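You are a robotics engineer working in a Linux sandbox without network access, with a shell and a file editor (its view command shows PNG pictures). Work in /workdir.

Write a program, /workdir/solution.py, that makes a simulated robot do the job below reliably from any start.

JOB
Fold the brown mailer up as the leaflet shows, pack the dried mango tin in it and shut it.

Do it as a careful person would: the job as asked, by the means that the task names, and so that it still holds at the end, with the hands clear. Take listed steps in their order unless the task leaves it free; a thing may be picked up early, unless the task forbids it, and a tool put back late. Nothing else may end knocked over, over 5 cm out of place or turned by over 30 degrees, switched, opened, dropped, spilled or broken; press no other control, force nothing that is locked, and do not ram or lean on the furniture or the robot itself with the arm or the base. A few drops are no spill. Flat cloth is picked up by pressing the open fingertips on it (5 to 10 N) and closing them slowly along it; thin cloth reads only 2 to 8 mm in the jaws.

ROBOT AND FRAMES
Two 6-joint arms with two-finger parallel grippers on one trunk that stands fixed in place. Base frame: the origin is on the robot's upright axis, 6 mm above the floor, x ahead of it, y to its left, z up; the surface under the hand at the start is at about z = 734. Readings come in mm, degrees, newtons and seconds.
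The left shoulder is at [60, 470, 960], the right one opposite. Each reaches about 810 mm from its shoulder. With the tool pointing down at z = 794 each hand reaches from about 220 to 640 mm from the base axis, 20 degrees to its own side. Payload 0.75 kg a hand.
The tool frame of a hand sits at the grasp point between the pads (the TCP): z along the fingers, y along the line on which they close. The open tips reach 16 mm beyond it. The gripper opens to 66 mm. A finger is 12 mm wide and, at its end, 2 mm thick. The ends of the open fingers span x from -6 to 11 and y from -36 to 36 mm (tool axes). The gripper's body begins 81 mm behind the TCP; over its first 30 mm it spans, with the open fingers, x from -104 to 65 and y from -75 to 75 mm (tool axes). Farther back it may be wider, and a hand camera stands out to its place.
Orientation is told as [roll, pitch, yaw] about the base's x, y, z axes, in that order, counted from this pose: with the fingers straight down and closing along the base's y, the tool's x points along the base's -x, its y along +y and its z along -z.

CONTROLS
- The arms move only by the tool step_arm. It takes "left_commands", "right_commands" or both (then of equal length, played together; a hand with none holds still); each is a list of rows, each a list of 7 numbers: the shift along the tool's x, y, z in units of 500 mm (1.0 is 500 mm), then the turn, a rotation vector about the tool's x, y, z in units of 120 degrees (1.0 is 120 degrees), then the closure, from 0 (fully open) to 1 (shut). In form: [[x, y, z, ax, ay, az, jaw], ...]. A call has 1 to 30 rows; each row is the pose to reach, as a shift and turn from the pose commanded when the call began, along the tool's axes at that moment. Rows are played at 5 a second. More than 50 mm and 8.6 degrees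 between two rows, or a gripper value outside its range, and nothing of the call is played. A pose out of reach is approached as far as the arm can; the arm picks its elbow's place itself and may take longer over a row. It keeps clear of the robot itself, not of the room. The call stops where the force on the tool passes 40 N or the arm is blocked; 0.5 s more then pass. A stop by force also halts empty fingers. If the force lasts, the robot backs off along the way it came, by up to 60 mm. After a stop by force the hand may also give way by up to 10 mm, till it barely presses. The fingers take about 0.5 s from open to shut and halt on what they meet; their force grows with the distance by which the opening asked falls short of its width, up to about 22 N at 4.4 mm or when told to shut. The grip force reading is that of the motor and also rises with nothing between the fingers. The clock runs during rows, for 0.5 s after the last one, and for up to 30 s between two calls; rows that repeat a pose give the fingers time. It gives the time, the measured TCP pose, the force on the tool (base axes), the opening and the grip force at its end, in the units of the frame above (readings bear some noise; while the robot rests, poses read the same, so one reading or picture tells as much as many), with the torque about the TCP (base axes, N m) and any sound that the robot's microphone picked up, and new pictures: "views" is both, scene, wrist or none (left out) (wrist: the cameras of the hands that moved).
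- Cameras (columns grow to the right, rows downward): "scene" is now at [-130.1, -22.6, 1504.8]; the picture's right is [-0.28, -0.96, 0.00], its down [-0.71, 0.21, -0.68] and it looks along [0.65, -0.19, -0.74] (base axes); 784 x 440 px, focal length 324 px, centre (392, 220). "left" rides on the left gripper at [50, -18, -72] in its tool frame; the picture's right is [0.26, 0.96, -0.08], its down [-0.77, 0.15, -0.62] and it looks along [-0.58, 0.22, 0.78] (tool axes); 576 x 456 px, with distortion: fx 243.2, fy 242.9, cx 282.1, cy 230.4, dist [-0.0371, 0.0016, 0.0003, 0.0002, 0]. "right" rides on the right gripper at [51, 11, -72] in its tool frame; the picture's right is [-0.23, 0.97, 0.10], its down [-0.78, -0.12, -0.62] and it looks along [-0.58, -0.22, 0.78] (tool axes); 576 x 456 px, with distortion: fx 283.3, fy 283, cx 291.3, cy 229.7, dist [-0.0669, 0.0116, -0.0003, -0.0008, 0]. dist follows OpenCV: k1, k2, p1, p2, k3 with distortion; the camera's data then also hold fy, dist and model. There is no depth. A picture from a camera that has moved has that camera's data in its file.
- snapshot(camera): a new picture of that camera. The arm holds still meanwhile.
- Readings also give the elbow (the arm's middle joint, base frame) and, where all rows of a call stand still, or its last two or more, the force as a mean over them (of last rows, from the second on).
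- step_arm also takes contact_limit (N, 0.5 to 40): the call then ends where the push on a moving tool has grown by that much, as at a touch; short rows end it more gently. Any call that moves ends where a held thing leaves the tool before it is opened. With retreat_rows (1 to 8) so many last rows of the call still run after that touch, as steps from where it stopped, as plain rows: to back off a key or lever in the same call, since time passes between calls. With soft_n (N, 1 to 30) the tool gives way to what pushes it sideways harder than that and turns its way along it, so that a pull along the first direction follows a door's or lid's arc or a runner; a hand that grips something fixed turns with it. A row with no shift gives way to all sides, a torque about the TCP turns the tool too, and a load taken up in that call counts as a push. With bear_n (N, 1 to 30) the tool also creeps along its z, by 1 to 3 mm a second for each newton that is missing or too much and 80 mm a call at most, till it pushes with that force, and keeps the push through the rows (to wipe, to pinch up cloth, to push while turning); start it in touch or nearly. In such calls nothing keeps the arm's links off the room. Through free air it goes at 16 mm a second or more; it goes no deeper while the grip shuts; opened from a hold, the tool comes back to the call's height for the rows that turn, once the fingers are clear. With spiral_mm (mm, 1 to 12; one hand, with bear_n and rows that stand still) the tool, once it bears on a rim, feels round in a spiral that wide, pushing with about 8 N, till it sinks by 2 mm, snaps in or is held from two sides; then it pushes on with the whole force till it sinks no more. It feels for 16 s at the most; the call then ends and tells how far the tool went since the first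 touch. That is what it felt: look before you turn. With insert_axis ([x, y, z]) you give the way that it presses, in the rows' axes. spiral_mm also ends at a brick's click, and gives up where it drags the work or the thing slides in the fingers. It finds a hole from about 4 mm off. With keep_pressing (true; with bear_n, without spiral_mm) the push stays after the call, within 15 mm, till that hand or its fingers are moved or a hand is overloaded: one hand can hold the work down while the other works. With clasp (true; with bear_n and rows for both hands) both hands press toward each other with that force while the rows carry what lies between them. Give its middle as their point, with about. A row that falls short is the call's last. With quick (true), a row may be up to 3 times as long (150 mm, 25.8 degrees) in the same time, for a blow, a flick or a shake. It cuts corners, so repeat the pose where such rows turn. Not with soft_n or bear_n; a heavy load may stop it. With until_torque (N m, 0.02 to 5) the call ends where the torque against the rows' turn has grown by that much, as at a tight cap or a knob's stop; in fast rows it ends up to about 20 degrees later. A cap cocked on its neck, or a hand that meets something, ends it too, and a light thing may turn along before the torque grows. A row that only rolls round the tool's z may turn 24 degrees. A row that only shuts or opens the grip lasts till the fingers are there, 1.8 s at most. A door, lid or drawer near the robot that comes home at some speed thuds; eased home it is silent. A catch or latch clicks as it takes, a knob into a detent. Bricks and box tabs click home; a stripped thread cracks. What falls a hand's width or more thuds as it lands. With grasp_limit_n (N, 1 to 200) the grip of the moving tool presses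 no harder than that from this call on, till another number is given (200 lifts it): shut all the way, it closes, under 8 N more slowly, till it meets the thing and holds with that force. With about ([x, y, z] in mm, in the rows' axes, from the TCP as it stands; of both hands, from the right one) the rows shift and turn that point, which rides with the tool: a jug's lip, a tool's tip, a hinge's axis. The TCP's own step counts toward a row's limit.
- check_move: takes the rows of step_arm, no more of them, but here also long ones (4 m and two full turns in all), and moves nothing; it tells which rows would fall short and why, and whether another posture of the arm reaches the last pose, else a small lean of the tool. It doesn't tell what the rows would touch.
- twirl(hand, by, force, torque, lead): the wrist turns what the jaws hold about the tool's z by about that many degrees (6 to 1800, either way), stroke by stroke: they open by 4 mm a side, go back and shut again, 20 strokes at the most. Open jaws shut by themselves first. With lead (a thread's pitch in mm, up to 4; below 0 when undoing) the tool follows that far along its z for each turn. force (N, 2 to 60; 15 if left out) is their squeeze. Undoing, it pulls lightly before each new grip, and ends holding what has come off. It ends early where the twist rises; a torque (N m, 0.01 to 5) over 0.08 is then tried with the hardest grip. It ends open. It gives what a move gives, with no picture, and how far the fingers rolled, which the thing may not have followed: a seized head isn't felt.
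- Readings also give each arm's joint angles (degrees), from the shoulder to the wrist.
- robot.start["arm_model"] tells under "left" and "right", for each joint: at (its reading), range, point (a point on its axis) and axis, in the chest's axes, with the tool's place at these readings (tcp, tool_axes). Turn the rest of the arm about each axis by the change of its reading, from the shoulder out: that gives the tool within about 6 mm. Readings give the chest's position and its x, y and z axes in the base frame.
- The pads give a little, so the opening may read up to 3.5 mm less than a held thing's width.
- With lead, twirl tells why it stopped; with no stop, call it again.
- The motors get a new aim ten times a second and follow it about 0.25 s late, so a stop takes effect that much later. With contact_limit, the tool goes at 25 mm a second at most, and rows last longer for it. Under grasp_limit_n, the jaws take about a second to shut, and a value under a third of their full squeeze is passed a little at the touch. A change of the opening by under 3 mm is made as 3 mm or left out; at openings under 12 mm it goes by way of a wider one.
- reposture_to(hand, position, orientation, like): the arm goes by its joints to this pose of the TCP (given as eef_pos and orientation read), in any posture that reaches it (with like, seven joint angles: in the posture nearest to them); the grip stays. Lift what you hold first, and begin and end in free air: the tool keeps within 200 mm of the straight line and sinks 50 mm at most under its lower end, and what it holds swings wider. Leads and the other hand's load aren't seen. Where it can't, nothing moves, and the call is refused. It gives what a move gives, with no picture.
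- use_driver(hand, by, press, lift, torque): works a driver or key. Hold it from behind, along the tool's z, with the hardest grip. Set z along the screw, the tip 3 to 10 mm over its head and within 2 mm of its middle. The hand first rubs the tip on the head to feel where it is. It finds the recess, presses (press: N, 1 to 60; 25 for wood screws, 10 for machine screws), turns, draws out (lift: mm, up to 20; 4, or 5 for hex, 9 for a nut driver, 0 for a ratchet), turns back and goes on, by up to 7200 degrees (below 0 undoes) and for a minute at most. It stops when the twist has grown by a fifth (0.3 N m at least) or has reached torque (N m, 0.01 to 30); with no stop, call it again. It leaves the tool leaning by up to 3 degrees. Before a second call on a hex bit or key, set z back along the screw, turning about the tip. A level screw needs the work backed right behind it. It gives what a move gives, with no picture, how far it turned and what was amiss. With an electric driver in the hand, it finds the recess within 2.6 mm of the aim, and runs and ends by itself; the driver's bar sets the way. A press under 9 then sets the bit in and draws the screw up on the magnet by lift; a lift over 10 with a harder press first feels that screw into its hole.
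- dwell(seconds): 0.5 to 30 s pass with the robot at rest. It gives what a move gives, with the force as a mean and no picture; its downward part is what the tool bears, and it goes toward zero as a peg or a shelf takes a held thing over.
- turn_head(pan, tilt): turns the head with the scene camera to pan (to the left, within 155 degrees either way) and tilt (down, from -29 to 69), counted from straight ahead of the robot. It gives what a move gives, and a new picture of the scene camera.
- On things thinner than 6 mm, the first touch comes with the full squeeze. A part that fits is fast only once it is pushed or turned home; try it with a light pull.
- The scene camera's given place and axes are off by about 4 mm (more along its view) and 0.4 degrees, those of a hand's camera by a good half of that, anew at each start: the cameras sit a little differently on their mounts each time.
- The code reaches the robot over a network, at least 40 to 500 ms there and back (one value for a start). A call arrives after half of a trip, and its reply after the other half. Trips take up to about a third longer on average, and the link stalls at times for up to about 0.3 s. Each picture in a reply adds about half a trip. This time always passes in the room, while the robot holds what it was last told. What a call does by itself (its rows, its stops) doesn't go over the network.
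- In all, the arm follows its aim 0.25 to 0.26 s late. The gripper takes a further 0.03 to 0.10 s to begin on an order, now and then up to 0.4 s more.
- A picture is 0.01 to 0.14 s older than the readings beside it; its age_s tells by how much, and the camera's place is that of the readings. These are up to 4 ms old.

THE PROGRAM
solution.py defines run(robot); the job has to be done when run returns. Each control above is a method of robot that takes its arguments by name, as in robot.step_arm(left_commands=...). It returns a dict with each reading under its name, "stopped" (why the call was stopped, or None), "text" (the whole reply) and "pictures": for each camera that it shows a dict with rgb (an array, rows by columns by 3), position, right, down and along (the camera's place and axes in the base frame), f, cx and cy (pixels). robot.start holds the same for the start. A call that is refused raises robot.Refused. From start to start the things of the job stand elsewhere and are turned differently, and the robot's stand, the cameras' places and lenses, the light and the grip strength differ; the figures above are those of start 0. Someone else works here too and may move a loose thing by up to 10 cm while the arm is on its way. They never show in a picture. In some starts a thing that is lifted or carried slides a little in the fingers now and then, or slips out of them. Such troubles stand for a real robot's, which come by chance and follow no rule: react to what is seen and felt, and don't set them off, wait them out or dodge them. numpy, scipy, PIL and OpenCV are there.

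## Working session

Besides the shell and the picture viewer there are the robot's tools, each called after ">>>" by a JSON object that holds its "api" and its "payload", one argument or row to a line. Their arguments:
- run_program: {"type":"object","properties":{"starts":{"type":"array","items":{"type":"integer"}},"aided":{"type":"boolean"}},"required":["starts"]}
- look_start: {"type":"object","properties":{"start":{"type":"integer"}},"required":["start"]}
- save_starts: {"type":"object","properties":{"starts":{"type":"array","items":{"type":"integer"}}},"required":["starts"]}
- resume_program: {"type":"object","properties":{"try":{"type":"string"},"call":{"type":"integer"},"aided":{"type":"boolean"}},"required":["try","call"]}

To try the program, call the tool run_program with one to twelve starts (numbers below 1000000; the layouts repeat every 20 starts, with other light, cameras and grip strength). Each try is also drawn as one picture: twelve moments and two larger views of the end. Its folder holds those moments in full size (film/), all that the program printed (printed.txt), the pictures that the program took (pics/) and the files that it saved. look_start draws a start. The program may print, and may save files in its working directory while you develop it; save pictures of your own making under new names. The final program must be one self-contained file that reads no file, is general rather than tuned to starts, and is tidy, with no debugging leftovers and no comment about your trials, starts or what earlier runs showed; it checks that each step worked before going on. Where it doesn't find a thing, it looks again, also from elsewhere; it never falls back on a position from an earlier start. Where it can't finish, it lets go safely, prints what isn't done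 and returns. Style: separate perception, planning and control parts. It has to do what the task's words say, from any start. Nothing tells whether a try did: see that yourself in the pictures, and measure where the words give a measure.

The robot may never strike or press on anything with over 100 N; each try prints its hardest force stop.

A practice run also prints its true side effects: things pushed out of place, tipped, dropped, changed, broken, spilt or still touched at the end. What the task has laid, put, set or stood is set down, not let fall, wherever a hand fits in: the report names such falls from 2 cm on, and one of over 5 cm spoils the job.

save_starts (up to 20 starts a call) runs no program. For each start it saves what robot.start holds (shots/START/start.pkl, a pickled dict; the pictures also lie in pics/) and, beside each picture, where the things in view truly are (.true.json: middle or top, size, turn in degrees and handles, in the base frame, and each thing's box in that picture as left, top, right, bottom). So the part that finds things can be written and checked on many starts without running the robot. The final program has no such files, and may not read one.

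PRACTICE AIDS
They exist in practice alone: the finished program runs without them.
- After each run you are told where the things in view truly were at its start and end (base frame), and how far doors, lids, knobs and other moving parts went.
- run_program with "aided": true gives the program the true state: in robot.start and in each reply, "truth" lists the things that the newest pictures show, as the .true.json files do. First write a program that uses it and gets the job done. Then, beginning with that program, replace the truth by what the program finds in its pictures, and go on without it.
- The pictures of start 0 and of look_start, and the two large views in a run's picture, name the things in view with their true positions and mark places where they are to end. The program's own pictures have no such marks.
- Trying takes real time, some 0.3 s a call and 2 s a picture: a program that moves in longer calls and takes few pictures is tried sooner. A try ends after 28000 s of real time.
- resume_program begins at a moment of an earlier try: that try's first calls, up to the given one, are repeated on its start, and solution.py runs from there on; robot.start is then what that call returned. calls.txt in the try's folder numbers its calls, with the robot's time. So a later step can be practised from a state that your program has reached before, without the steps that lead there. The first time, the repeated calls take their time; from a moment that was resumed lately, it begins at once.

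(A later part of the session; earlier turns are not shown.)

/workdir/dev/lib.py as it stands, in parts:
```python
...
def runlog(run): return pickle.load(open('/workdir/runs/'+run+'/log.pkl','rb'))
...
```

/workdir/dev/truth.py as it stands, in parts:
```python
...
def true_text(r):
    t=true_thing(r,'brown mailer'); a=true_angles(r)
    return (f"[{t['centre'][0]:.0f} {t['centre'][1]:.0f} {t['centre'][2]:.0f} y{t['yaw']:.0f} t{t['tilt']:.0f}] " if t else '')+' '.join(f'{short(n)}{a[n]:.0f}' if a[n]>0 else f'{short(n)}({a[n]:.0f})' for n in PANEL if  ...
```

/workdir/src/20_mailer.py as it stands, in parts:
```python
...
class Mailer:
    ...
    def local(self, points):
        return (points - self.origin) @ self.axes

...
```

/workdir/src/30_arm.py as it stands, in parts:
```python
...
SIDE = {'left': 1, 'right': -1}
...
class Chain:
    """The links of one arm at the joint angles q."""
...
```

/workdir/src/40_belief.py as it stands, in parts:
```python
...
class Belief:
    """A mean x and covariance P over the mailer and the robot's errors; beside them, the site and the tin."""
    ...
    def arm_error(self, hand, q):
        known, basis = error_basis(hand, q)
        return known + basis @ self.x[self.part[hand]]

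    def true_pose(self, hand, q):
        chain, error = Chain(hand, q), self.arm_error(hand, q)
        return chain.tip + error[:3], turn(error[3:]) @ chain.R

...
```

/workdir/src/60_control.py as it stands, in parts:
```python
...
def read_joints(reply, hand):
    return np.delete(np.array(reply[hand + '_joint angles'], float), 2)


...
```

>>> {"api": "run_program", "payload": {
  "starts": [1038,1039],
  "aided": true
}}

```text
start 1038: the program ran to its end; ended at 735 s after 282 calls; force stops 1, the hardest at 41 N; side effects: none; picture: runs/136_start1038/film.png
truly, at the start (base frame, mm): brown mailer middle [350.0, 138.0, 750.0], turned 52.0 degrees; dried mango tin middle [417.0, -92.0, 766.0], turned 171.0 degrees; brown mailer inside top [346.0, 140.0, 752.0], turned 52.0 degrees; brown mailer left front ear middle [345.0, -1.0, 750.0], turned to -0.0 degrees (shut 90.0, open 0.0); brown mailer right back ear middle [354.0, 277.0, 750.0], turned to 0.0 degrees (shut 90.0, open 0.0); brown mailer left wall top middle [259.0, 22.0, 750.0], turned to 0.0 degrees (shut 90.0, open 0.0); brown mailer left outer wall middle [278.0, 45.0, 750.0], turned to -0.0 degrees (shut 90.0, open 0.0); brown mailer left inner wall middle [241.0, -2.0, 750.0], turned to 0.0 degrees (shut 90.0, open 0.0); brown mailer right outer wall middle [422.0, 231.0, 750.0], turned to -0.0 degrees (shut 90.0, open 0.0); brown mailer right wall top middle [440.0, 254.0, 750.0], turned to 0.0 degrees (shut 90.0, open 0.0); brown mailer right lid wing middle [279.0, 317.0, 750.0], turned to 0.0 degrees (shut 90.0, open 0.0); brown mailer back wall middle [284.0, 189.0, 750.0], turned to -0.0 degrees (shut 90.0, open 0.0); brown mailer right inner wall middle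 [458.0, 277.0, 750.0], turned to 0.0 degrees (shut 90.0, open 0.0); brown mailer front wall middle [415.0, 87.0, 750.0], turned to 0.0 degrees (shut 90.0, open 0.0); brown mailer lid middle [220.0, 239.0, 750.0], turned to -0.0 degrees (shut 90.0, open 0.0); brown mailer right front ear middle [483.0, 176.0, 750.0], turned to -0.0 degrees (shut 90.0, open 0.0)
truly, at the end (base frame, mm): brown mailer middle [394.0, -36.0, 750.0], turned 8.0 degrees; dried mango tin middle [605.0, -298.0, 766.0], turned 171.0 degrees; brown mailer inside top [393.0, -32.0, 752.0], turned 8.0 degrees; brown mailer tuck flap middle [359.0, 203.0, 751.0], turned to 0.0 degrees (shut 90.0, open 0.0); brown mailer left front ear middle [294.0, -133.0, 751.0], turned to 0.0 degrees (shut 90.0, open 0.0); brown mailer left lid wing middle [272.0, 114.0, 751.0], turned to 0.0 degrees (shut 90.0, open 0.0); brown mailer lid middle [370.0, 127.0, 750.0], turned to 0.0 degrees (shut 90.0, open 0.0); brown mailer front wall middle [405.0, -118.0, 751.0], turned to 0.0 degrees (shut 90.0, open 0.0); brown mailer left inner wall middle [219.0, -62.0, 751.0], turned to -0.0 degrees (shut 90.0, open 0.0); brown mailer left wall top middle [248.0, -57.0, 751.0], turned to 0.1 degrees (shut 90.0, open 0.0); brown mailer right lid wing middle [468.0, 142.0, 751.0], turned to 0.0 degrees (shut 90.0, open 0.0); brown mailer left outer wall middle [277.0, -53.0, 751.0], turned to 0.0 degrees (shut 90.0, open 0.0); brown mailer left back ear middle [271.0, 29.0, 751.0], turned to 0.0 degrees (shut 90.0, open 0.0); brown mailer back wall middle [382.0, 46.0, 750.0], turned to -0.0 degrees (shut 90.0, open 0.0); brown mailer right front ear middle [516.0, -101.0, 751.0], turned to 0.0 degrees (shut 90.0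, open 0.0)
truly, parts that move: brown mailer left front ear turns from 90 (shut) to 0 (open) degrees: -0 at the start, -0 to -0 on the way, 0 at the end; brown mailer right back ear turns from 90 (shut) to 0 (open) degrees: 0 at the start, 0 to 0 on the way, 0 at the end; brown mailer left wall top turns from 90 (shut) to 0 (open) degrees: 0 at the start, 0 to 0.2 on the way, 0.1 at the end; brown mailer left outer wall turns from 90 (shut) to 0 (open) degrees: -0 at the start, -0 to -0 on the way, 0 at the end; brown mailer left inner wall turns from 90 (shut) to 0 (open) degrees: 0 at the start, 0 to 0 on the way, -0 at the end; brown mailer right outer wall turns from 90 (shut) to 0 (open) degrees: -0 at the start, -0 to -0 on the way, 0 at the end; brown mailer right wall top turns from 90 (shut) to 0 (open) degrees: 0 at the start, 0 to 0.2 on the way, 0.1 at the end; brown mailer right lid wing turns from 90 (shut) to 0 (open) degrees: 0 at the start, 0 to 0 on the way, 0 at the end

start 1039: the program ran to its end; ended at 845 s after 268 calls; force stops 0; side effects: none; picture: runs/136_start1039/film.png
truly, at the start (base frame, mm): brown mailer middle [380.0, 24.0, 733.0], turned -120.0 degrees; dried mango tin middle [444.0, -235.0, 748.0], turned 61.0 degrees; brown mailer inside top [384.0, 22.0, 734.0], turned -120.0 degrees; brown mailer left front ear middle [366.0, 162.0, 733.0], turned to -0.0 degrees (shut 90.0, open 0.0); brown mailer left outer wall middle [439.0, 125.0, 733.0], turned to -0.0 degrees (shut 90.0, open 0.0); brown mailer left wall top middle [454.0, 151.0, 733.0], turned to 0.0 degrees (shut 90.0, open 0.0); brown mailer left inner wall middle [469.0, 177.0, 733.0], turned to 0.0 degrees (shut 90.0, open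 0.0); brown mailer front wall middle [309.0, 65.0, 733.0], turned to -0.0 degrees (shut 90.0, open 0.0); brown mailer left back ear middle [507.0, 80.0, 733.0], turned to 0.0 degrees (shut 90.0, open 0.0); brown mailer right lid wing middle [475.0, -145.0, 733.0], turned to 0.0 degrees (shut 90.0, open 0.0); brown mailer right back ear middle [395.0, -114.0, 733.0], turned to 0.0 degrees (shut 90.0, open 0.0); brown mailer back wall middle [453.0, -18.0, 733.0], turned to -0.0 degrees (shut 90.0, open 0.0); brown mailer right inner wall middle [292.0, -130.0, 733.0], turned to 0.0 degrees (shut 90.0, open 0.0); brown mailer right wall top middle [307.0, -104.0, 733.0], turned to 0.0 degrees (shut 90.0, open 0.0); brown mailer left lid wing middle [573.0, 27.0, 733.0], turned to 0.0 degrees (shut 90.0, open 0.0); brown mailer right front ear middle [254.0, -33.0, 733.0], turned to -0.0 degrees (shut 90.0, open 0.0)
truly, at the end (base frame, mm): brown mailer right wall top middle [440.0, -101.0, 786.0], turned to 92.9 degrees (shut 90.0, open 0.0); brown mailer right outer wall middle [441.0, -105.0, 760.0], turned to 89.5 degrees (shut 90.0, open 0.0); brown mailer right lid wing middle [440.0, -94.0, 764.0], turned to 88.8 degrees (shut 90.0, open 0.0); brown mailer right inner wall middle [440.0, -98.0, 760.0], turned to 86.3 degrees (shut 90.0, open 0.0); brown mailer left wall top middle [426.0, 74.0, 786.0], turned to 92.0 degrees (shut 90.0, open 0.0); brown mailer left outer wall middle [426.0, 77.0, 760.0], turned to 89.5 degrees (shut 90.0, open 0.0); brown mailer left inner wall middle [426.0, 70.0, 760.0], turned to 87.2 degrees (shut 90.0, open 0.0); brown mailer left lid wing middle [427.0, 66.0, 764.0], turned to 88.8 degrees (shut 90.0, open 0.0); brown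 mailer front wall middle [377.0, -18.0, 759.0], turned to 89.1 degrees (shut 90.0, open 0.0); brown mailer tuck flap middle [380.0, -18.0, 758.0], turned to 88.4 degrees (shut 90.0, open 0.0); brown mailer lid middle [434.0, -14.0, 784.0], turned to 91.1 degrees (shut 90.0, open 0.0)
truly, parts that move: brown mailer left front ear turns from 90 (shut) to 0 (open) degrees: -0 at the start, -25 to 172 on the way, 89.5 at the end; brown mailer left outer wall turns from 90 (shut) to 0 (open) degrees: -0 at the start, -0 to 90.5 on the way, 89.5 at the end; brown mailer left wall top turns from 90 (shut) to 0 (open) degrees: 0 at the start, 0 to 94.2 on the way, 92 at the end; brown mailer left inner wall turns from 90 (shut) to 0 (open) degrees: 0 at the start, 0 to 108 on the way, 87.2 at the end; brown mailer front wall turns from 90 (shut) to 0 (open) degrees: -0 at the start, -0 to 147.7 on the way, 89.1 at the end; brown mailer left back ear turns from 90 (shut) to 0 (open) degrees: 0 at the start, -20.1 to 164.7 on the way, 89.5 at the end; brown mailer right lid wing turns from 90 (shut) to 0 (open) degrees: 0 at the start, 0 to 172 on the way, 88.8 at the end; brown mailer right back ear turns from 90 (shut) to 0 (open) degrees: 0 at the start, -20.1 to 165.6 on the way, 89.5 at the end
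```

```bash
cd /workdir && python3 dev/brief.py 2; cut -c1-190 runs/136_start1038/printed.txt | head -70
```

```text
== 136_start1038  #25GetLidTab[! 30 stopped in row 5 (left hand): the force on the tool pas][FAIL move was stopped in row 5 (left hand): force on tool passed its limit at 41] #35GetLidTab* #70GetLidTab* #105GetLidTab* #140GetLidTab* #175GetLidTab* #210GetLidTab* #245GetLidTab*  END ['get the lid off the table', 'crease the tuck', 'raise the front and b
== 136_start1039   END []
STEP #5 9s put the tin aside
#17 50s look q0.89 [356 137 752 y52]  | [350 138 750 y52 t0] 
  => [350 138 750 y52 t0]  
STEP #17 50s lay the blank straight
#19 56s look q0.83 [355 138 751 y52]  | [350 138 750 y52 t0] 
#25 72s look q0.89 [383 -56 751 y9]  | [380 -55 751 y9 t0] 
  => [380 -55 751 y9 t0]  
STEP #25 72s get the lid off the table
#27 78s look q0.90 [383 -56 751 y9]  | [380 -55 751 y9 t0] 
   ! 30 stopped in row 5 (left hand): the force on the tool passed its limit at 41 N (the readings are from after the stop); the commanded pose is now the measured one
Trying to get the lid off the table: the move was stopped in row 5 (left hand): the force on the tool passed its limit at 41 N (the readings are from after the stop); the commanded pose is n
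#35 94s look q0.89 [384 -55 751 y9]  | [381 -54 750 y9 t0] 
  => [381 -54 750 y9 t0]  
STEP #35 94s get the lid off the table
#37 100s look q0.91 [383 -55 751 y9]  | [381 -54 750 y9 t0] 
#43 116s look q0.89 [386 -52 750 y9]  | [383 -51 750 y9 t0] 
#45 121s look q0.90 [386 -52 750 y9]  | [383 -51 750 y9 t0] 
#51 135s look q0.91 [386 -52 750 y9]  | [383 -51 750 y9 t0] 
#53 141s look q0.89 [386 -52 750 y9]  | [383 -51 750 y9 t0] 
#59 155s look q0.91 [385 -52 750 y9]  | [383 -51 750 y9 t0] 
#61 161s look q0.89 [385 -52 750 y9]  | [383 -51 750 y9 t0] 
#67 175s look q0.91 [385 -52 750 y9]  | [383 -51 750 y9 t0] 
#70 184s look q0.89 [385 -52 750 y9]  | [383 -51 750 y9 t0] 
  => [383 -51 750 y9 t0]  
STEP #70 184s get the lid off the table
#72 191s look q0.89 [385 -52 750 y9]  | [383 -51 750 y9 t0] 
#78 206s look q0.90 [387 -49 750 y9]  | [386 -47 750 y9 t0] 
#80 211s look q0.89 [388 -49 750 y9]  | [386 -47 750 y9 t0] 
#86 225s look q0.90 [387 -49 750 y9]  | [386 -48 750 y9 t0] 
#88 231s look q0.90 [387 -49 750 y9]  | [386 -48 750 y9 t0] 
#94 246s look q0.90 [387 -49 750 y9]  | [386 -48 750 y9 t0] 
#96 251s look q0.90 [387 -49 750 y9]  | [386 -48 750 y9 t0] 
#102 265s look q0.89 [387 -49 750 y9]  | [386 -48 750 y9 t0] 
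#105 274s look q0.89 [387 -50 750 y9]  | [385 -48 750 y9 t0] 
  => [385 -48 750 y9 t0]  
STEP #105 274s get the lid off the table
#107 281s look q0.89 [387 -50 750 y9]  | [385 -48 750 y9 t0] 
#113 296s look q0.91 [389 -46 750 y9]  | [388 -45 750 y9 t0] 
#115 301s look q0.89 [389 -46 750 y9]  | [388 -45 750 y9 t0] 
#121 315s look q0.90 [389 -47 750 y9]  | [388 -45 750 y9 t0] 
#123 321s look q0.90 [389 -47 750 y9]  | [388 -45 750 y9 t0] 
#129 336s look q0.90 [389 -47 750 y9]  | [388 -45 750 y9 t0] 
#131 341s look q0.90 [389 -47 750 y9]  | [388 -45 750 y9 t0] 
#137 355s look q0.91 [389 -47 750 y9]  | [387 -45 750 y9 t0] 
#140 364s look q0.88 [389 -47 750 y9]  | [388 -45 750 y9 t0] 
  => [388 -45 750 y9 t0]  
STEP #140 364s get the lid off the table
#142 371s look q0.90 [389 -47 750 y9]  | [388 -45 750 y9 t0] 
#148 386s look q0.89 [391 -44 750 y9]  | [390 -42 750 y9 t0] 
#150 391s look q0.89 [391 -44 750 y9]  | [390 -42 750 y9 t0] 
#156 405s look q0.90 [391 -44 750 y9]  | [390 -42 750 y9 t0] 
#158 411s look q0.91 [391 -45 750 y9]  | [390 -42 750 y9 t0] 
#164 426s look q0.90 [391 -44 750 y9]  | [390 -42 750 y9 t0] 
#166 431s look q0.90 [391 -45 750 y9]  | [390 -42 750 y9 t0] 
#172 445s look q0.91 [391 -45 750 y9]  | [389 -42 750 y9 t0] 
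#175 454s look q0.89 [391 -45 750 y9]  | [389 -43 751 y8 t0] 
  => [389 -43 751 y8 t0]  
STEP #175 454s get the lid off the table
#177 461s look q0.89 [391 -45 750 y9]  | [389 -43 751 y8 t0] 
#183 476s look q0.88 [393 -42 750 y8]  | [391 -40 750 y8 t0] 
#185 481s look q0.88 [393 -42 750 y8]  | [391 -40 750 y8 t0] 
#191 495s look q0.89 [393 -42 750 y8]  | [391 -40 750 y8 t0] 
#193 501s look q0.88 [393 -42 750 y8]  | [391 -40 750 y8 t0] 
#199 516s look q0.90 [393 -42 750 y8]  | [391 -40 750 y8 t0] 
#201 521s look q0.89 [393 -42 750 y8]  | [391 -40 750 y8 t0] 
#207 536s look q0.89 [393 -42 750 y8]  | [391 -40 750 y8 t0] 
#210 544s look q0.87 [393 -42 750 y8]  | [391 -40 751 y8 t0] 
  => [391 -40 751 y8 t0]  
STEP #210 544s get the lid off the table
#212 551s look q0.88 [393 -42 750 y8]  | [391 -40 751 y8 t0] 
```

```bash
cd /workdir && sed -n 1,137p src/60_control.py; cat > dev/prise.py <<'E'
exec(open('/workdir/dev/lib.py').read())
run,hand=sys.argv[1:3]; L=runlog(run)
class R0: pass
for n in range(int(sys.argv[3]),int(sys.argv[4])):
    r=L[n]; b=Belief(); b.__dict__.update(r['state'][0]); m=b.mailer
    p,R=b.true_pose(hand,read_joints(r,hand)); w=r[hand+'_width']; ch=Chain(hand,read_joints(r,hand))
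    print(n,len(r['call'][1].get(hand+'_commands',[])),m.local(p+SIDE[hand]*R[:,1]*w/2).round(1),'z-axis',(R[:,2]@m.axes).round(2),'w',round(w),'F',(np.array(r[hand+'_wrist_force'])@m.axes).round(),'err',b.arm_error(hand,read_joints(r,hand)).round(1),true_text(r))
E
python3 dev/prise.py 136_start1038 left 26 60
```

```text
# ======================================================================================
# Control
# ======================================================================================
JOINT_STIFFNESS = np.array([60, 275, 275, 78, 110, 10.4]) * 1000 * RAD
JOINT_SAG = np.array([0, -1.18, -.12, 0, 0, 0])
JOINT_FRICTION = np.array([.08, .85, .33, .2, .2, .2])
RESTING_SAG = .8 * JOINT_SAG  # friction bears the rest while an arm has not yet moved
FIRM_PUSH = 17.5
ROWS_PER_CALL, ROW_TURN = 30, 5.6


def tool_axes(orientation):
    return Rotation.from_euler('xyz', orientation, degrees=True).as_matrix() * [-1, 1, -1]


def read_joints(reply, hand):
    return np.delete(np.array(reply[hand + '_joint angles'], float), 2)


def blend(a, b, share):
    return Pose(a.p + (b.p - a.p) * share, turn(turn_between(a.R, b.R) * share) @ a.R,
                a.gap + (b.gap - a.gap) * share, a.push + (b.push - a.push) * share)


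class Drive:
    """Turns the wanted joint angles of one soft arm into the rows that bring it there."""

    def __init__(self, hand, reply):
        self.hand, self.gap = hand, float(reply[hand + '_width'])
        self.anchor(reply)
        self.assume(self.q + RESTING_SAG)

    def assume(self, q):
        """Note that the robot's own aim is the pose of these joint angles."""
        chain = Chain(self.hand, q)
        self.sent = chain.tcp, chain.R

    def anchor(self, reply):
        """Begin anew from where the arm is read to be."""
        self.q, self.push = read_joints(reply, self.hand), np.zeros(3)
        self.sense = self.load = np.zeros(6)
        self.sent = np.array(reply[self.hand + '_eef_pos'], float), tool_axes(reply[self.hand + '_orientation'])

    def realign(self, reply):
        """In free air the arm rests where it is wanted; if not, the robot holds another aim than the one sent."""
        q = read_joints(reply, self.hand)
        wanted, found = Chain(self.hand, self.q), Chain(self.hand, q)
        astray = norm(found.tip - wanted.tip) > 9 or norm(turn_between(wanted.R, found.R)) > 2.5
        if astray:
            self.q = q
            self.assume(q + JOINT_SAG + JOINT_FRICTION * self.sense)
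        return astray

    def rows(self, steps):
        """Each joint is sent farther by its sag, its share of the push and, unless it bears firmly, its friction."""
        (p, R), rows = self.sent, []
        for q, self.gap, self.push in steps:
            load = Chain(self.hand, q).levers @ self.push / JOINT_STIFFNESS
            self.sense = np.clip(self.sense + (q + load - self.q - self.load) / .06, -1, 1)
            self.sense *= norm(self.push) < FIRM_PUSH
            self.q, self.load = q, load
            self.assume(q + JOINT_SAG + JOINT_FRICTION * self.sense + load)
            rows.append(np.r_[(self.sent[0] - p) @ R / 500, turn_between(R, self.sent[1]) @ R / 120,
                              np.clip(1 - self.gap / OPEN, 0, 1)].tolist())
        return rows


class Arms:
    """Moves the true fingertips, as the belief places them."""

    def __init__(self, robot, belief):
        self.robot, self.belief, self.reply = robot, belief, robot.start
        self.drives = {hand: Drive(hand, robot.start) for hand in HANDS}
        self.clicks = 0

    def aim(self, hand):
        drive = self.drives[hand]
        return Pose(*self.belief.true_pose(hand, drive.q), drive.gap, drive.push)

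    def actual(self, hand):
        return Pose(*self.belief.true_pose(hand, read_joints(self.reply, hand)), self.reply[hand + '_width'])

    def joints(self, hand, pose, near=None):
        """The joint readings at which the hand truly has this pose."""
        p, R = pose.p, pose.R
        for _ in range(3):
            q, spare = solve_joints(hand, p, R)
            if near is not None:
                q = min(q, flipped_wrist(q), key=lambda option: abs(option - near).sum())
            error = self.belief.arm_error(hand, q)
            p, R = pose.p - error[:3], turn(-error[3:]) @ pose.R
        if spare < 0:
            raise Setback(f'out of reach of the {hand} arm')
        return q

    def move(self, paths, stride=30, twist=ROW_TURN, **options):
        """Go through poses on straight lines, the hands in step; stride and twist are per row."""
        poses = {hand: self.aim(hand) for hand in paths}
        joints = {hand: self.drives[hand].q for hand in paths}
        steps = {hand: [] for hand in paths}
        for k in range(max(map(len, paths.values()))):
            legs = {hand: (poses[hand], path[min(k, len(path) - 1)]) for hand, path in paths.items()}
            count = 1 + int(max(max(norm(b.p - a.p) / stride, norm(turn_between(a.R, b.R)) / twist,
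                                    norm(b.push - a.push) / 4, abs(b.gap - a.gap) / 20)
                                for a, b in legs.values()))
            for (hand, (a, b)), i in product(legs.items(), range(count)):
                poses[hand] = pose = blend(a, b, (i + 1) / count)
                joints[hand] = self.joints(hand, pose, joints[hand])
                steps[hand].append((joints[hand], pose.gap, pose.push))
        self.play(steps, **options)

    def swing(self, routes, retries=2):
        """Go through free air by the joints; a route lists joint angles with openings."""
        steps = {hand: [] for hand in routes}
        for hand, route in routes.items():
            q, gap = self.drives[hand].q, self.drives[hand].gap
            for goal, goal_gap in route:
                links = [Chain(hand, q + (goal - q) * share) for share in np.linspace(0, 1, 9)]
                count = 1 + int(8 * max(max(norm(b.tcp - a.tcp) / 32, norm(turn_between(a.R, b.R)) / ROW_TURN,
                                            abs(goal - q).max() / 120) for a, b in zip(links, links[1:])))
                steps[hand] += [(q + (goal - q) * share, gap + (goal_gap - gap) * share, np.zeros(3))
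                                for share in np.arange(1, count + 1) / count]
                q, gap = goal, goal_gap
        self.play(steps)
        astray = {hand: route[-1:] for hand, route in routes.items() if self.drives[hand].realign(self.reply)}
        if astray and not retries:
            raise Setback('an arm does not arrive')
        if astray:
            self.swing(astray, retries - 1)

    def bears(self, hand):
        """Whether something holds the fingertips up from where the motors would take them."""
        drive = self.drives[hand]
        return Chain(hand, read_joints(self.reply, hand)).tip[2] - Chain(hand, drive.q + drive.load).tip[2] > 2.5

26 16 [  0.  275.9  26.6] z-axis [-0.   -0.31 -0.95] w 66 F [ 1. -1.  3.] err [ 4.7  0.7  1.6 -0.5 -2.1 -1.9] [380 -55 751 y9 t0] 
27 1 [ -0.5 276.5  26.3] z-axis [-0.01 -0.3  -0.95] w 66 F [ 1. -1.  2.] err [ 3.9  1.   1.7 -0.4 -2.1 -1.9] [380 -55 751 y9 t0] 
28 4 [  0.3 275.9   1.2] z-axis [-0.   -0.31 -0.95] w 66 F [-5. 10. 22.] err [ 3.9  1.3  2.3 -0.3 -2.1 -1.8] [381 -53 750 y9 t0] 
29 6 [  0.1 275.6   1. ] z-axis [-0.   -0.3  -0.95] w 65 F [-0. -1.  9.] err [ 3.9  1.3  2.3 -0.3 -2.1 -1.8] [381 -54 750 y9 t0] 
30 5 [  1.4 274.6   1.5] z-axis [-0.01 -0.29 -0.96] w 66 F [-1.  1.  5.] err [ 3.8  1.1  2.4 -0.3 -2.  -1.9] [381 -54 751 y9 t0] 
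31 7 [  5.4 284.9  71.4] z-axis [ 0.01 -0.31 -0.95] w 66 F [ 2. -4. -4.] err [ 3.4  0.6  1.8 -0.4 -2.  -1.9] [381 -54 750 y9 t0] 
32 0 [  5.4 284.9  71.4] z-axis [ 0.01 -0.31 -0.95] w 66 F [ 2. -3. -4.] err [ 3.4  0.6  1.8 -0.4 -2.  -1.9] [381 -54 750 y9 t0] 
33 16 [ 36.  250.4 180.1] z-axis [-0.12 -0.55 -0.82] w 66 F [-1. -1. -4.] err [ 3.7  1.5 -0.5 -0.3 -2.5 -1.1] [381 -54 750 y9 t0] 
34 0 [ 35.6 250.5 180.1] z-axis [-0.13 -0.55 -0.82] w 66 F [-0. -0. -4.] err [ 3.7  1.5 -0.5 -0.3 -2.5 -1.1] [381 -54 750 y9 t0] 
35 1 [ 35.4 249.9 179.3] z-axis [-0.13 -0.55 -0.82] w 66 F [-2. -1. -4.] err [ 4.1  1.7 -1.5 -0.4 -2.5 -1.1] [381 -54 750 y9 t0] 
36 16 [  3.  274.6  32.5] z-axis [ 0.01 -0.32 -0.95] w 66 F [ 2. -0.  3.] err [ 3.8  1.1  1.5 -0.5 -2.1 -1.8] [381 -54 750 y9 t0] 
37 1 [  3.1 274.4  32.9] z-axis [ 0.01 -0.32 -0.95] w 66 F [ 2. -1.  3.] err [ 3.4  1.1  1.7 -0.3 -2.  -1.9] [381 -54 750 y9 t0] 
38 4 [  4.4 272.8   2.2] z-axis [ 0.02 -0.32 -0.95] w 66 F [ 1. -1.  2.] err [ 3.9  1.6  0.7 -0.2 -2.2 -1.9] [383 -51 750 y9 t0] 
39 6 [ -0.3 275.1   2.6] z-axis [ 0.   -0.31 -0.95] w 66 F [ 1. -0.  3.] err [ 3.8  1.5  0.6 -0.2 -2.2 -1.9] [384 -51 750 y9 t0] 
40 5 [ -7.9 249.6   6.4] z-axis [ 0.   -0.33 -0.95] w 66 F [-3.  4.  2.] err [ 4.   1.1  0.6 -0.3 -2.2 -1.9] [384 -51 750 y9 t0] 
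41 26 [ -8.3 196.6 142.8] z-axis [ 0.   -0.32 -0.95] w 66 F [-4.  6. -1.] err [ 3.6 -0.7 -1.  -0.9 -1.9 -2. ] [383 -51 750 y9 t0] 
42 10 [  4.1 280.3  30.6] z-axis [ 0.   -0.81 -0.58] w 66 F [ 1. -1.  3.] err [ 0.1  5.  -3.5  1.5 -2.2 -0.9] [383 -51 750 y9 t0] 
43 1 [  0.1 277.8  30.6] z-axis [ 0.   -0.81 -0.59] w 66 F [ 1. -1.  3.] err [-0.4  4.8 -4.   1.8 -1.8 -0.8] [383 -51 750 y9 t0] 
44 9 [  1.8 273.4  33.5] z-axis [ 0.01 -0.39 -0.92] w 66 F [-0. -0. -4.] err [ 3.7  2.   0.   0.2 -2.2 -1.5] [383 -51 750 y9 t0] 
45 1 [  3.1 272.3  34.3] z-axis [ 0.01 -0.39 -0.92] w 66 F [ 0.  1. -4.] err [ 3.5  1.8  0.5  0.1 -2.3 -1.6] [383 -51 750 y9 t0] 
46 4 [  2.7 273.7   1.9] z-axis [ 0.01 -0.39 -0.92] w 66 F [0. 0. 3.] err [ 3.7  2.6 -0.1  0.3 -2.3 -1.6] [383 -51 750 y9 t0] 
47 2 [  0.2 276.5   2.1] z-axis [ 0.01 -0.38 -0.93] w 66 F [ 1. -0.  2.] err [ 3.6  2.5 -0.1  0.3 -2.3 -1.6] [383 -51 750 y9 t0] 
48 5 [ -5.7 250.2   5.1] z-axis [ 0.   -0.39 -0.92] w 66 F [-4.  5.  2.] err [ 3.9  2.  -0.1  0.1 -2.3 -1.6] [383 -51 750 y9 t0] 
49 26 [-10.1 196.2 142.4] z-axis [-0.   -0.39 -0.92] w 66 F [-4.  5.  0.] err [ 3.4 -1.1 -1.2 -0.8 -2.  -1.8] [383 -51 750 y9 t0] 
50 9 [  2.9 278.   30.2] z-axis [ 0.   -0.81 -0.58] w 66 F [ 1. -2.  2.] err [-0.6  4.8 -4.3  1.8 -1.9 -0.8] [383 -51 750 y9 t0] 
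51 1 [  2.8 278.1  29.9] z-axis [ 0.   -0.81 -0.58] w 66 F [-0.  0.  3.] err [-0.5  4.8 -4.3  1.9 -1.8 -0.7] [383 -51 750 y9 t0] 
52 13 [  1.7 274.4  31.8] z-axis [ 0.01 -0.25 -0.97] w 66 F [ 1. -1.  2.] err [ 3.  -0.4  0.3 -0.5 -1.8 -1.9] [383 -51 750 y9 t0] 
53 1 [  1.6 274.4  31.6] z-axis [ 0.01 -0.25 -0.97] w 66 F [ 1. -0.  3.] err [ 2.8 -0.1  0.7 -0.5 -1.9 -2. ] [383 -51 750 y9 t0] 
54 4 [  1.7 275.    1. ] z-axis [ 0.01 -0.25 -0.97] w 66 F [ 1. -1.  2.] err [ 3.   0.2  1.2 -0.4 -1.9 -2. ] [383 -51 750 y9 t0] 
55 2 [ -1.1 277.2   1. ] z-axis [ 0.   -0.24 -0.97] w 66 F [ 0. -1. -0.] err [ 2.9  0.2  1.1 -0.4 -1.9 -2. ] [383 -51 750 y9 t0] 
56 5 [ -6.3 247.5   6. ] z-axis [ 0.01 -0.26 -0.96] w 66 F [-3.  4.  2.] err [ 3.  -0.2  0.9 -0.5 -1.9 -2. ] [383 -51 750 y9 t0] 
57 26 [-10.1 195.4 142.6] z-axis [-0.   -0.26 -0.97] w 66 F [-4.  5. -2.] err [ 2.5 -1.7 -1.1 -0.9 -1.6 -2.1] [383 -51 750 y9 t0] 
58 11 [  3.  277.8  29.5] z-axis [-0.   -0.81 -0.58] w 66 F [ 1. -1.  2.] err [-0.9  5.  -3.8  1.9 -1.9 -0.8] [383 -51 750 y9 t0] 
59 1 [  3.4 277.   29.6] z-axis [ 0.   -0.82 -0.58] w 66 F [ 1. -1.  2.] err [-0.8  4.8 -4.   1.9 -1.8 -0.7] [383 -51 750 y9 t0] 
```

```bash
cd /workdir && ls src dev backup | head -80 && wc -l src/*.py solution.py && cat src/*.py | diff - backup/clean_135.py && echo same; ls runs | tail -20
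```

```text
backup:
clean_112.py
clean_122.py
clean_124.py
clean_125.py
clean_128.py
clean_134.py
clean_135.py
dev_122.py
src_before_tidy
src_ctx_1257

dev:
base0.py
brief.py
camu.py
clamps.py
crop.py
ctl0.py
drags.py
drops.py
e_back.py
e_side.py
exp0.py
fits.pkl
full.py
glare.py
grasps.py
harness.py
kin0.py
last.sh
lib.py
maps.py
meanimg.py
mk.sh
model0.py
mont.py
outline.py
over.py
parks.py
pics.py
pre_side.py
prise.py
resid.py
seg.sh
show.py
slips.py
st.py
steps.sh
sub.py
survey.py
t1.py
t10.py
t11.py
t12.py
t13.py
t14.py
t15.py
t16.py
t2.py
t20.py
t21.py
t22.py
t23.py
t3.py
t4.py
t5.py
t6.py
t7.py
t8.py
t9.py
tin_in.py
tineval.py
tinset.py
tinshow.py
tintrace.py
tinview.py
tr.py
truth.py
variants.py
    73 src/10_base.py
   157 src/20_mailer.py
    92 src/30_arm.py
   350 src/40_belief.py
   255 src/45_find.py
    86 src/47_eyes.py
   310 src/50_plan.py
   338 src/55_choose.py
   186 src/60_control.py
   597 src/70_job.py
    14 src/80_run.py
  2550 solution.py
  5008 total
same
131_start1014
132_start1014
133_start1014
134_start1019
134_start54
134_start63
134_start78
134_start92
135_start1030
135_start1031
135_start1032
135_start1033
135_start1034
135_start1035
135_start1036
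135_start1037
135_start1038
135_start1039
136_start1038
136_start1039
```

```bash
cd /workdir && cat src/60_control.py
```

```text
# ======================================================================================
# Control
# ======================================================================================
JOINT_STIFFNESS = np.array([60, 275, 275, 78, 110, 10.4]) * 1000 * RAD
JOINT_SAG = np.array([0, -1.18, -.12, 0, 0, 0])
JOINT_FRICTION = np.array([.08, .85, .33, .2, .2, .2])
RESTING_SAG = .8 * JOINT_SAG  # friction bears the rest while an arm has not yet moved
FIRM_PUSH = 17.5
ROWS_PER_CALL, ROW_TURN = 30, 5.6


def tool_axes(orientation):
    return Rotation.from_euler('xyz', orientation, degrees=True).as_matrix() * [-1, 1, -1]


def read_joints(reply, hand):
    return np.delete(np.array(reply[hand + '_joint angles'], float), 2)


def blend(a, b, share):
    return Pose(a.p + (b.p - a.p) * share, turn(turn_between(a.R, b.R) * share) @ a.R,
                a.gap + (b.gap - a.gap) * share, a.push + (b.push - a.push) * share)


class Drive:
    """Turns the wanted joint angles of one soft arm into the rows that bring it there."""

    def __init__(self, hand, reply):
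        self.hand, self.gap = hand, float(reply[hand + '_width'])
        self.anchor(reply)
        self.assume(self.q + RESTING_SAG)

    def assume(self, q):
        """Note that the robot's own aim is the pose of these joint angles."""
        chain = Chain(self.hand, q)
        self.sent = chain.tcp, chain.R

    def anchor(self, reply):
        """Begin anew from where the arm is read to be."""
        self.q, self.push = read_joints(reply, self.hand), np.zeros(3)
        self.sense = self.load = np.zeros(6)
        self.sent = np.array(reply[self.hand + '_eef_pos'], float), tool_axes(reply[self.hand + '_orientation'])

    def realign(self, reply):
        """In free air the arm rests where it is wanted; if not, the robot holds another aim than the one sent."""
        q = read_joints(reply, self.hand)
        wanted, found = Chain(self.hand, self.q), Chain(self.hand, q)
        astray = norm(found.tip - wanted.tip) > 9 or norm(turn_between(wanted.R, found.R)) > 2.5
        if astray:
            self.q = q
            self.assume(q + JOINT_SAG + JOINT_FRICTION * self.sense)
        return astray

    def rows(self, steps):
        """Each joint is sent farther by its sag, its share of the push and, unless it bears firmly, its friction."""
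        (p, R), rows = self.sent, []
        for q, self.gap, self.push in steps:
            load = Chain(self.hand, q).levers @ self.push / JOINT_STIFFNESS
            self.sense = np.clip(self.sense + (q + load - self.q - self.load) / .06, -1, 1)
            self.sense *= norm(self.push) < FIRM_PUSH
            self.q, self.load = q, load
            self.assume(q + JOINT_SAG + JOINT_FRICTION * self.sense + load)
            rows.append(np.r_[(self.sent[0] - p) @ R / 500, turn_between(R, self.sent[1]) @ R / 120,
                              np.clip(1 - self.gap / OPEN, 0, 1)].tolist())
        return rows


class Arms:
    """Moves the true fingertips, as the belief places them."""

    def __init__(self, robot, belief):
        self.robot, self.belief, self.reply = robot, belief, robot.start
        self.drives = {hand: Drive(hand, robot.start) for hand in HANDS}
        self.clicks = 0

    def aim(self, hand):
        drive = self.drives[hand]
        return Pose(*self.belief.true_pose(hand, drive.q), drive.gap, drive.push)

    def actual(self, hand):
        return Pose(*self.belief.true_pose(hand, read_joints(self.reply, hand)), self.reply[hand + '_width'])

    def joints(self, hand, pose, near=None):
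        """The joint readings at which the hand truly has this pose."""
        p, R = pose.p, pose.R
        for _ in range(3):
            q, spare = solve_joints(hand, p, R)
            if near is not None:
                q = min(q, flipped_wrist(q), key=lambda option: abs(option - near).sum())
            error = self.belief.arm_error(hand, q)
            p, R = pose.p - error[:3], turn(-error[3:]) @ pose.R
        if spare < 0:
            raise Setback(f'out of reach of the {hand} arm')
        return q

    def move(self, paths, stride=30, twist=ROW_TURN, **options):
        """Go through poses on straight lines, the hands in step; stride and twist are per row."""
        poses = {hand: self.aim(hand) for hand in paths}
        joints = {hand: self.drives[hand].q for hand in paths}
        steps = {hand: [] for hand in paths}
        for k in range(max(map(len, paths.values()))):
            legs = {hand: (poses[hand], path[min(k, len(path) - 1)]) for hand, path in paths.items()}
            count = 1 + int(max(max(norm(b.p - a.p) / stride, norm(turn_between(a.R, b.R)) / twist,
                                    norm(b.push - a.push) / 4, abs(b.gap - a.gap) / 20)
                                for a, b in legs.values()))
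            for (hand, (a, b)), i in product(legs.items(), range(count)):
                poses[hand] = pose = blend(a, b, (i + 1) / count)
                joints[hand] = self.joints(hand, pose, joints[hand])
                steps[hand].append((joints[hand], pose.gap, pose.push))
        self.play(steps, **options)

    def swing(self, routes, retries=2):
        """Go through free air by the joints; a route lists joint angles with openings."""
        steps = {hand: [] for hand in routes}
        for hand, route in routes.items():
            q, gap = self.drives[hand].q, self.drives[hand].gap
            for goal, goal_gap in route:
                links = [Chain(hand, q + (goal - q) * share) for share in np.linspace(0, 1, 9)]
                count = 1 + int(8 * max(max(norm(b.tcp - a.tcp) / 32, norm(turn_between(a.R, b.R)) / ROW_TURN,
                                            abs(goal - q).max() / 120) for a, b in zip(links, links[1:])))
                steps[hand] += [(q + (goal - q) * share, gap + (goal_gap - gap) * share, np.zeros(3))
                                for share in np.arange(1, count + 1) / count]
                q, gap = goal, goal_gap
        self.play(steps)
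        astray = {hand: route[-1:] for hand, route in routes.items() if self.drives[hand].realign(self.reply)}
        if astray and not retries:
            raise Setback('an arm does not arrive')
        if astray:
            self.swing(astray, retries - 1)

    def bears(self, hand):
        """Whether something holds the fingertips up from where the motors would take them."""
        drive = self.drives[hand]
        return Chain(hand, read_joints(self.reply, hand)).tip[2] - Chain(hand, drive.q + drive.load).tip[2] > 2.5

    def land(self, poses):
        """Lower the fingertips till they bear on what lies at these poses, and learn their height from it."""
        depths = dict.fromkeys(poses, 4)
        while max(depths.values()) < 20:
            self.move({hand: [shifted(pose, -depths[hand] * Z)] for hand, pose in poses.items()}, stride=9)
            floating = [hand for hand in poses if not self.bears(hand)]
            if not floating:
                for hand, pose in poses.items():
                    if self.actual(hand).p[2] > pose.p[2] + 10:
                        raise Setback(f'the {hand} hand came down on something')
                for hand, height in [(hand, pose.p[2] - self.belief.x[2]) for hand, pose in poses.items()]:
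                    self.belief.touch(hand, read_joints(self.reply, hand), height)
                return
            depths.update({hand: depths[hand] + 3 for hand in floating})
        raise Setback('the fingers found nothing to bear on')

    def pictures(self):
        """Hold still, and take a picture with each camera."""
        self.play({hand: [(drive.q, drive.gap, drive.push)] for hand, drive in self.drives.items()}, views='both')
        return self.reply

    def play(self, steps, pause=0, laden=False, **options):
        """Send the steps in as few calls as may be, and carry on where a call ends early for a harmless reason."""
        length = max(map(len, steps.values())) + pause
        steps = {hand: rows + rows[-1:] * (length - len(rows)) for hand, rows in steps.items()}
        first = 0
        while first < length:
            for hand, rows in steps.items():
                options[hand + '_commands'] = copy(self.drives[hand]).rows(rows[first:first + ROWS_PER_CALL])
            try:
                self.reply = self.robot.step_arm(**options)
            except self.robot.Refused as refusal:
                raise Setback(f'a move was refused ({refusal})') from refusal
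            self.clicks += str(self.reply.get('heard')).count('click')
            reason = self.reply['stopped']
            short = re.search(r'out of reach.*?row (\d+).*?(?:short by ([\d.]+) mm|$)', self.reply['text'], re.M)
            last = re.search(r'row (\d+)', reason) if reason else short
            played = int(last.group(1)) if last else ROWS_PER_CALL
            for hand, rows in steps.items():
                self.drives[hand].rows(rows[first:first + played])
            wanted = {hand: (drive.q, drive.gap, drive.push) for hand, drive in self.drives.items()}
            for hand in HANDS if reason else ():
                self.drives[hand].anchor(self.reply)
            first += played
            if reason and 'left the tool' in reason and not laden:
                self.play({hand: [(self.drives[hand].q * (1 - share) + q * share, gap, push * share)
                                  for share in (.25, .5, .75, 1)] for hand, (q, gap, push) in wanted.items()})
            elif reason or short and float(short.group(2) or 99) > 9:
                raise Setback(f'the move was {reason or "out of reach"}')
```

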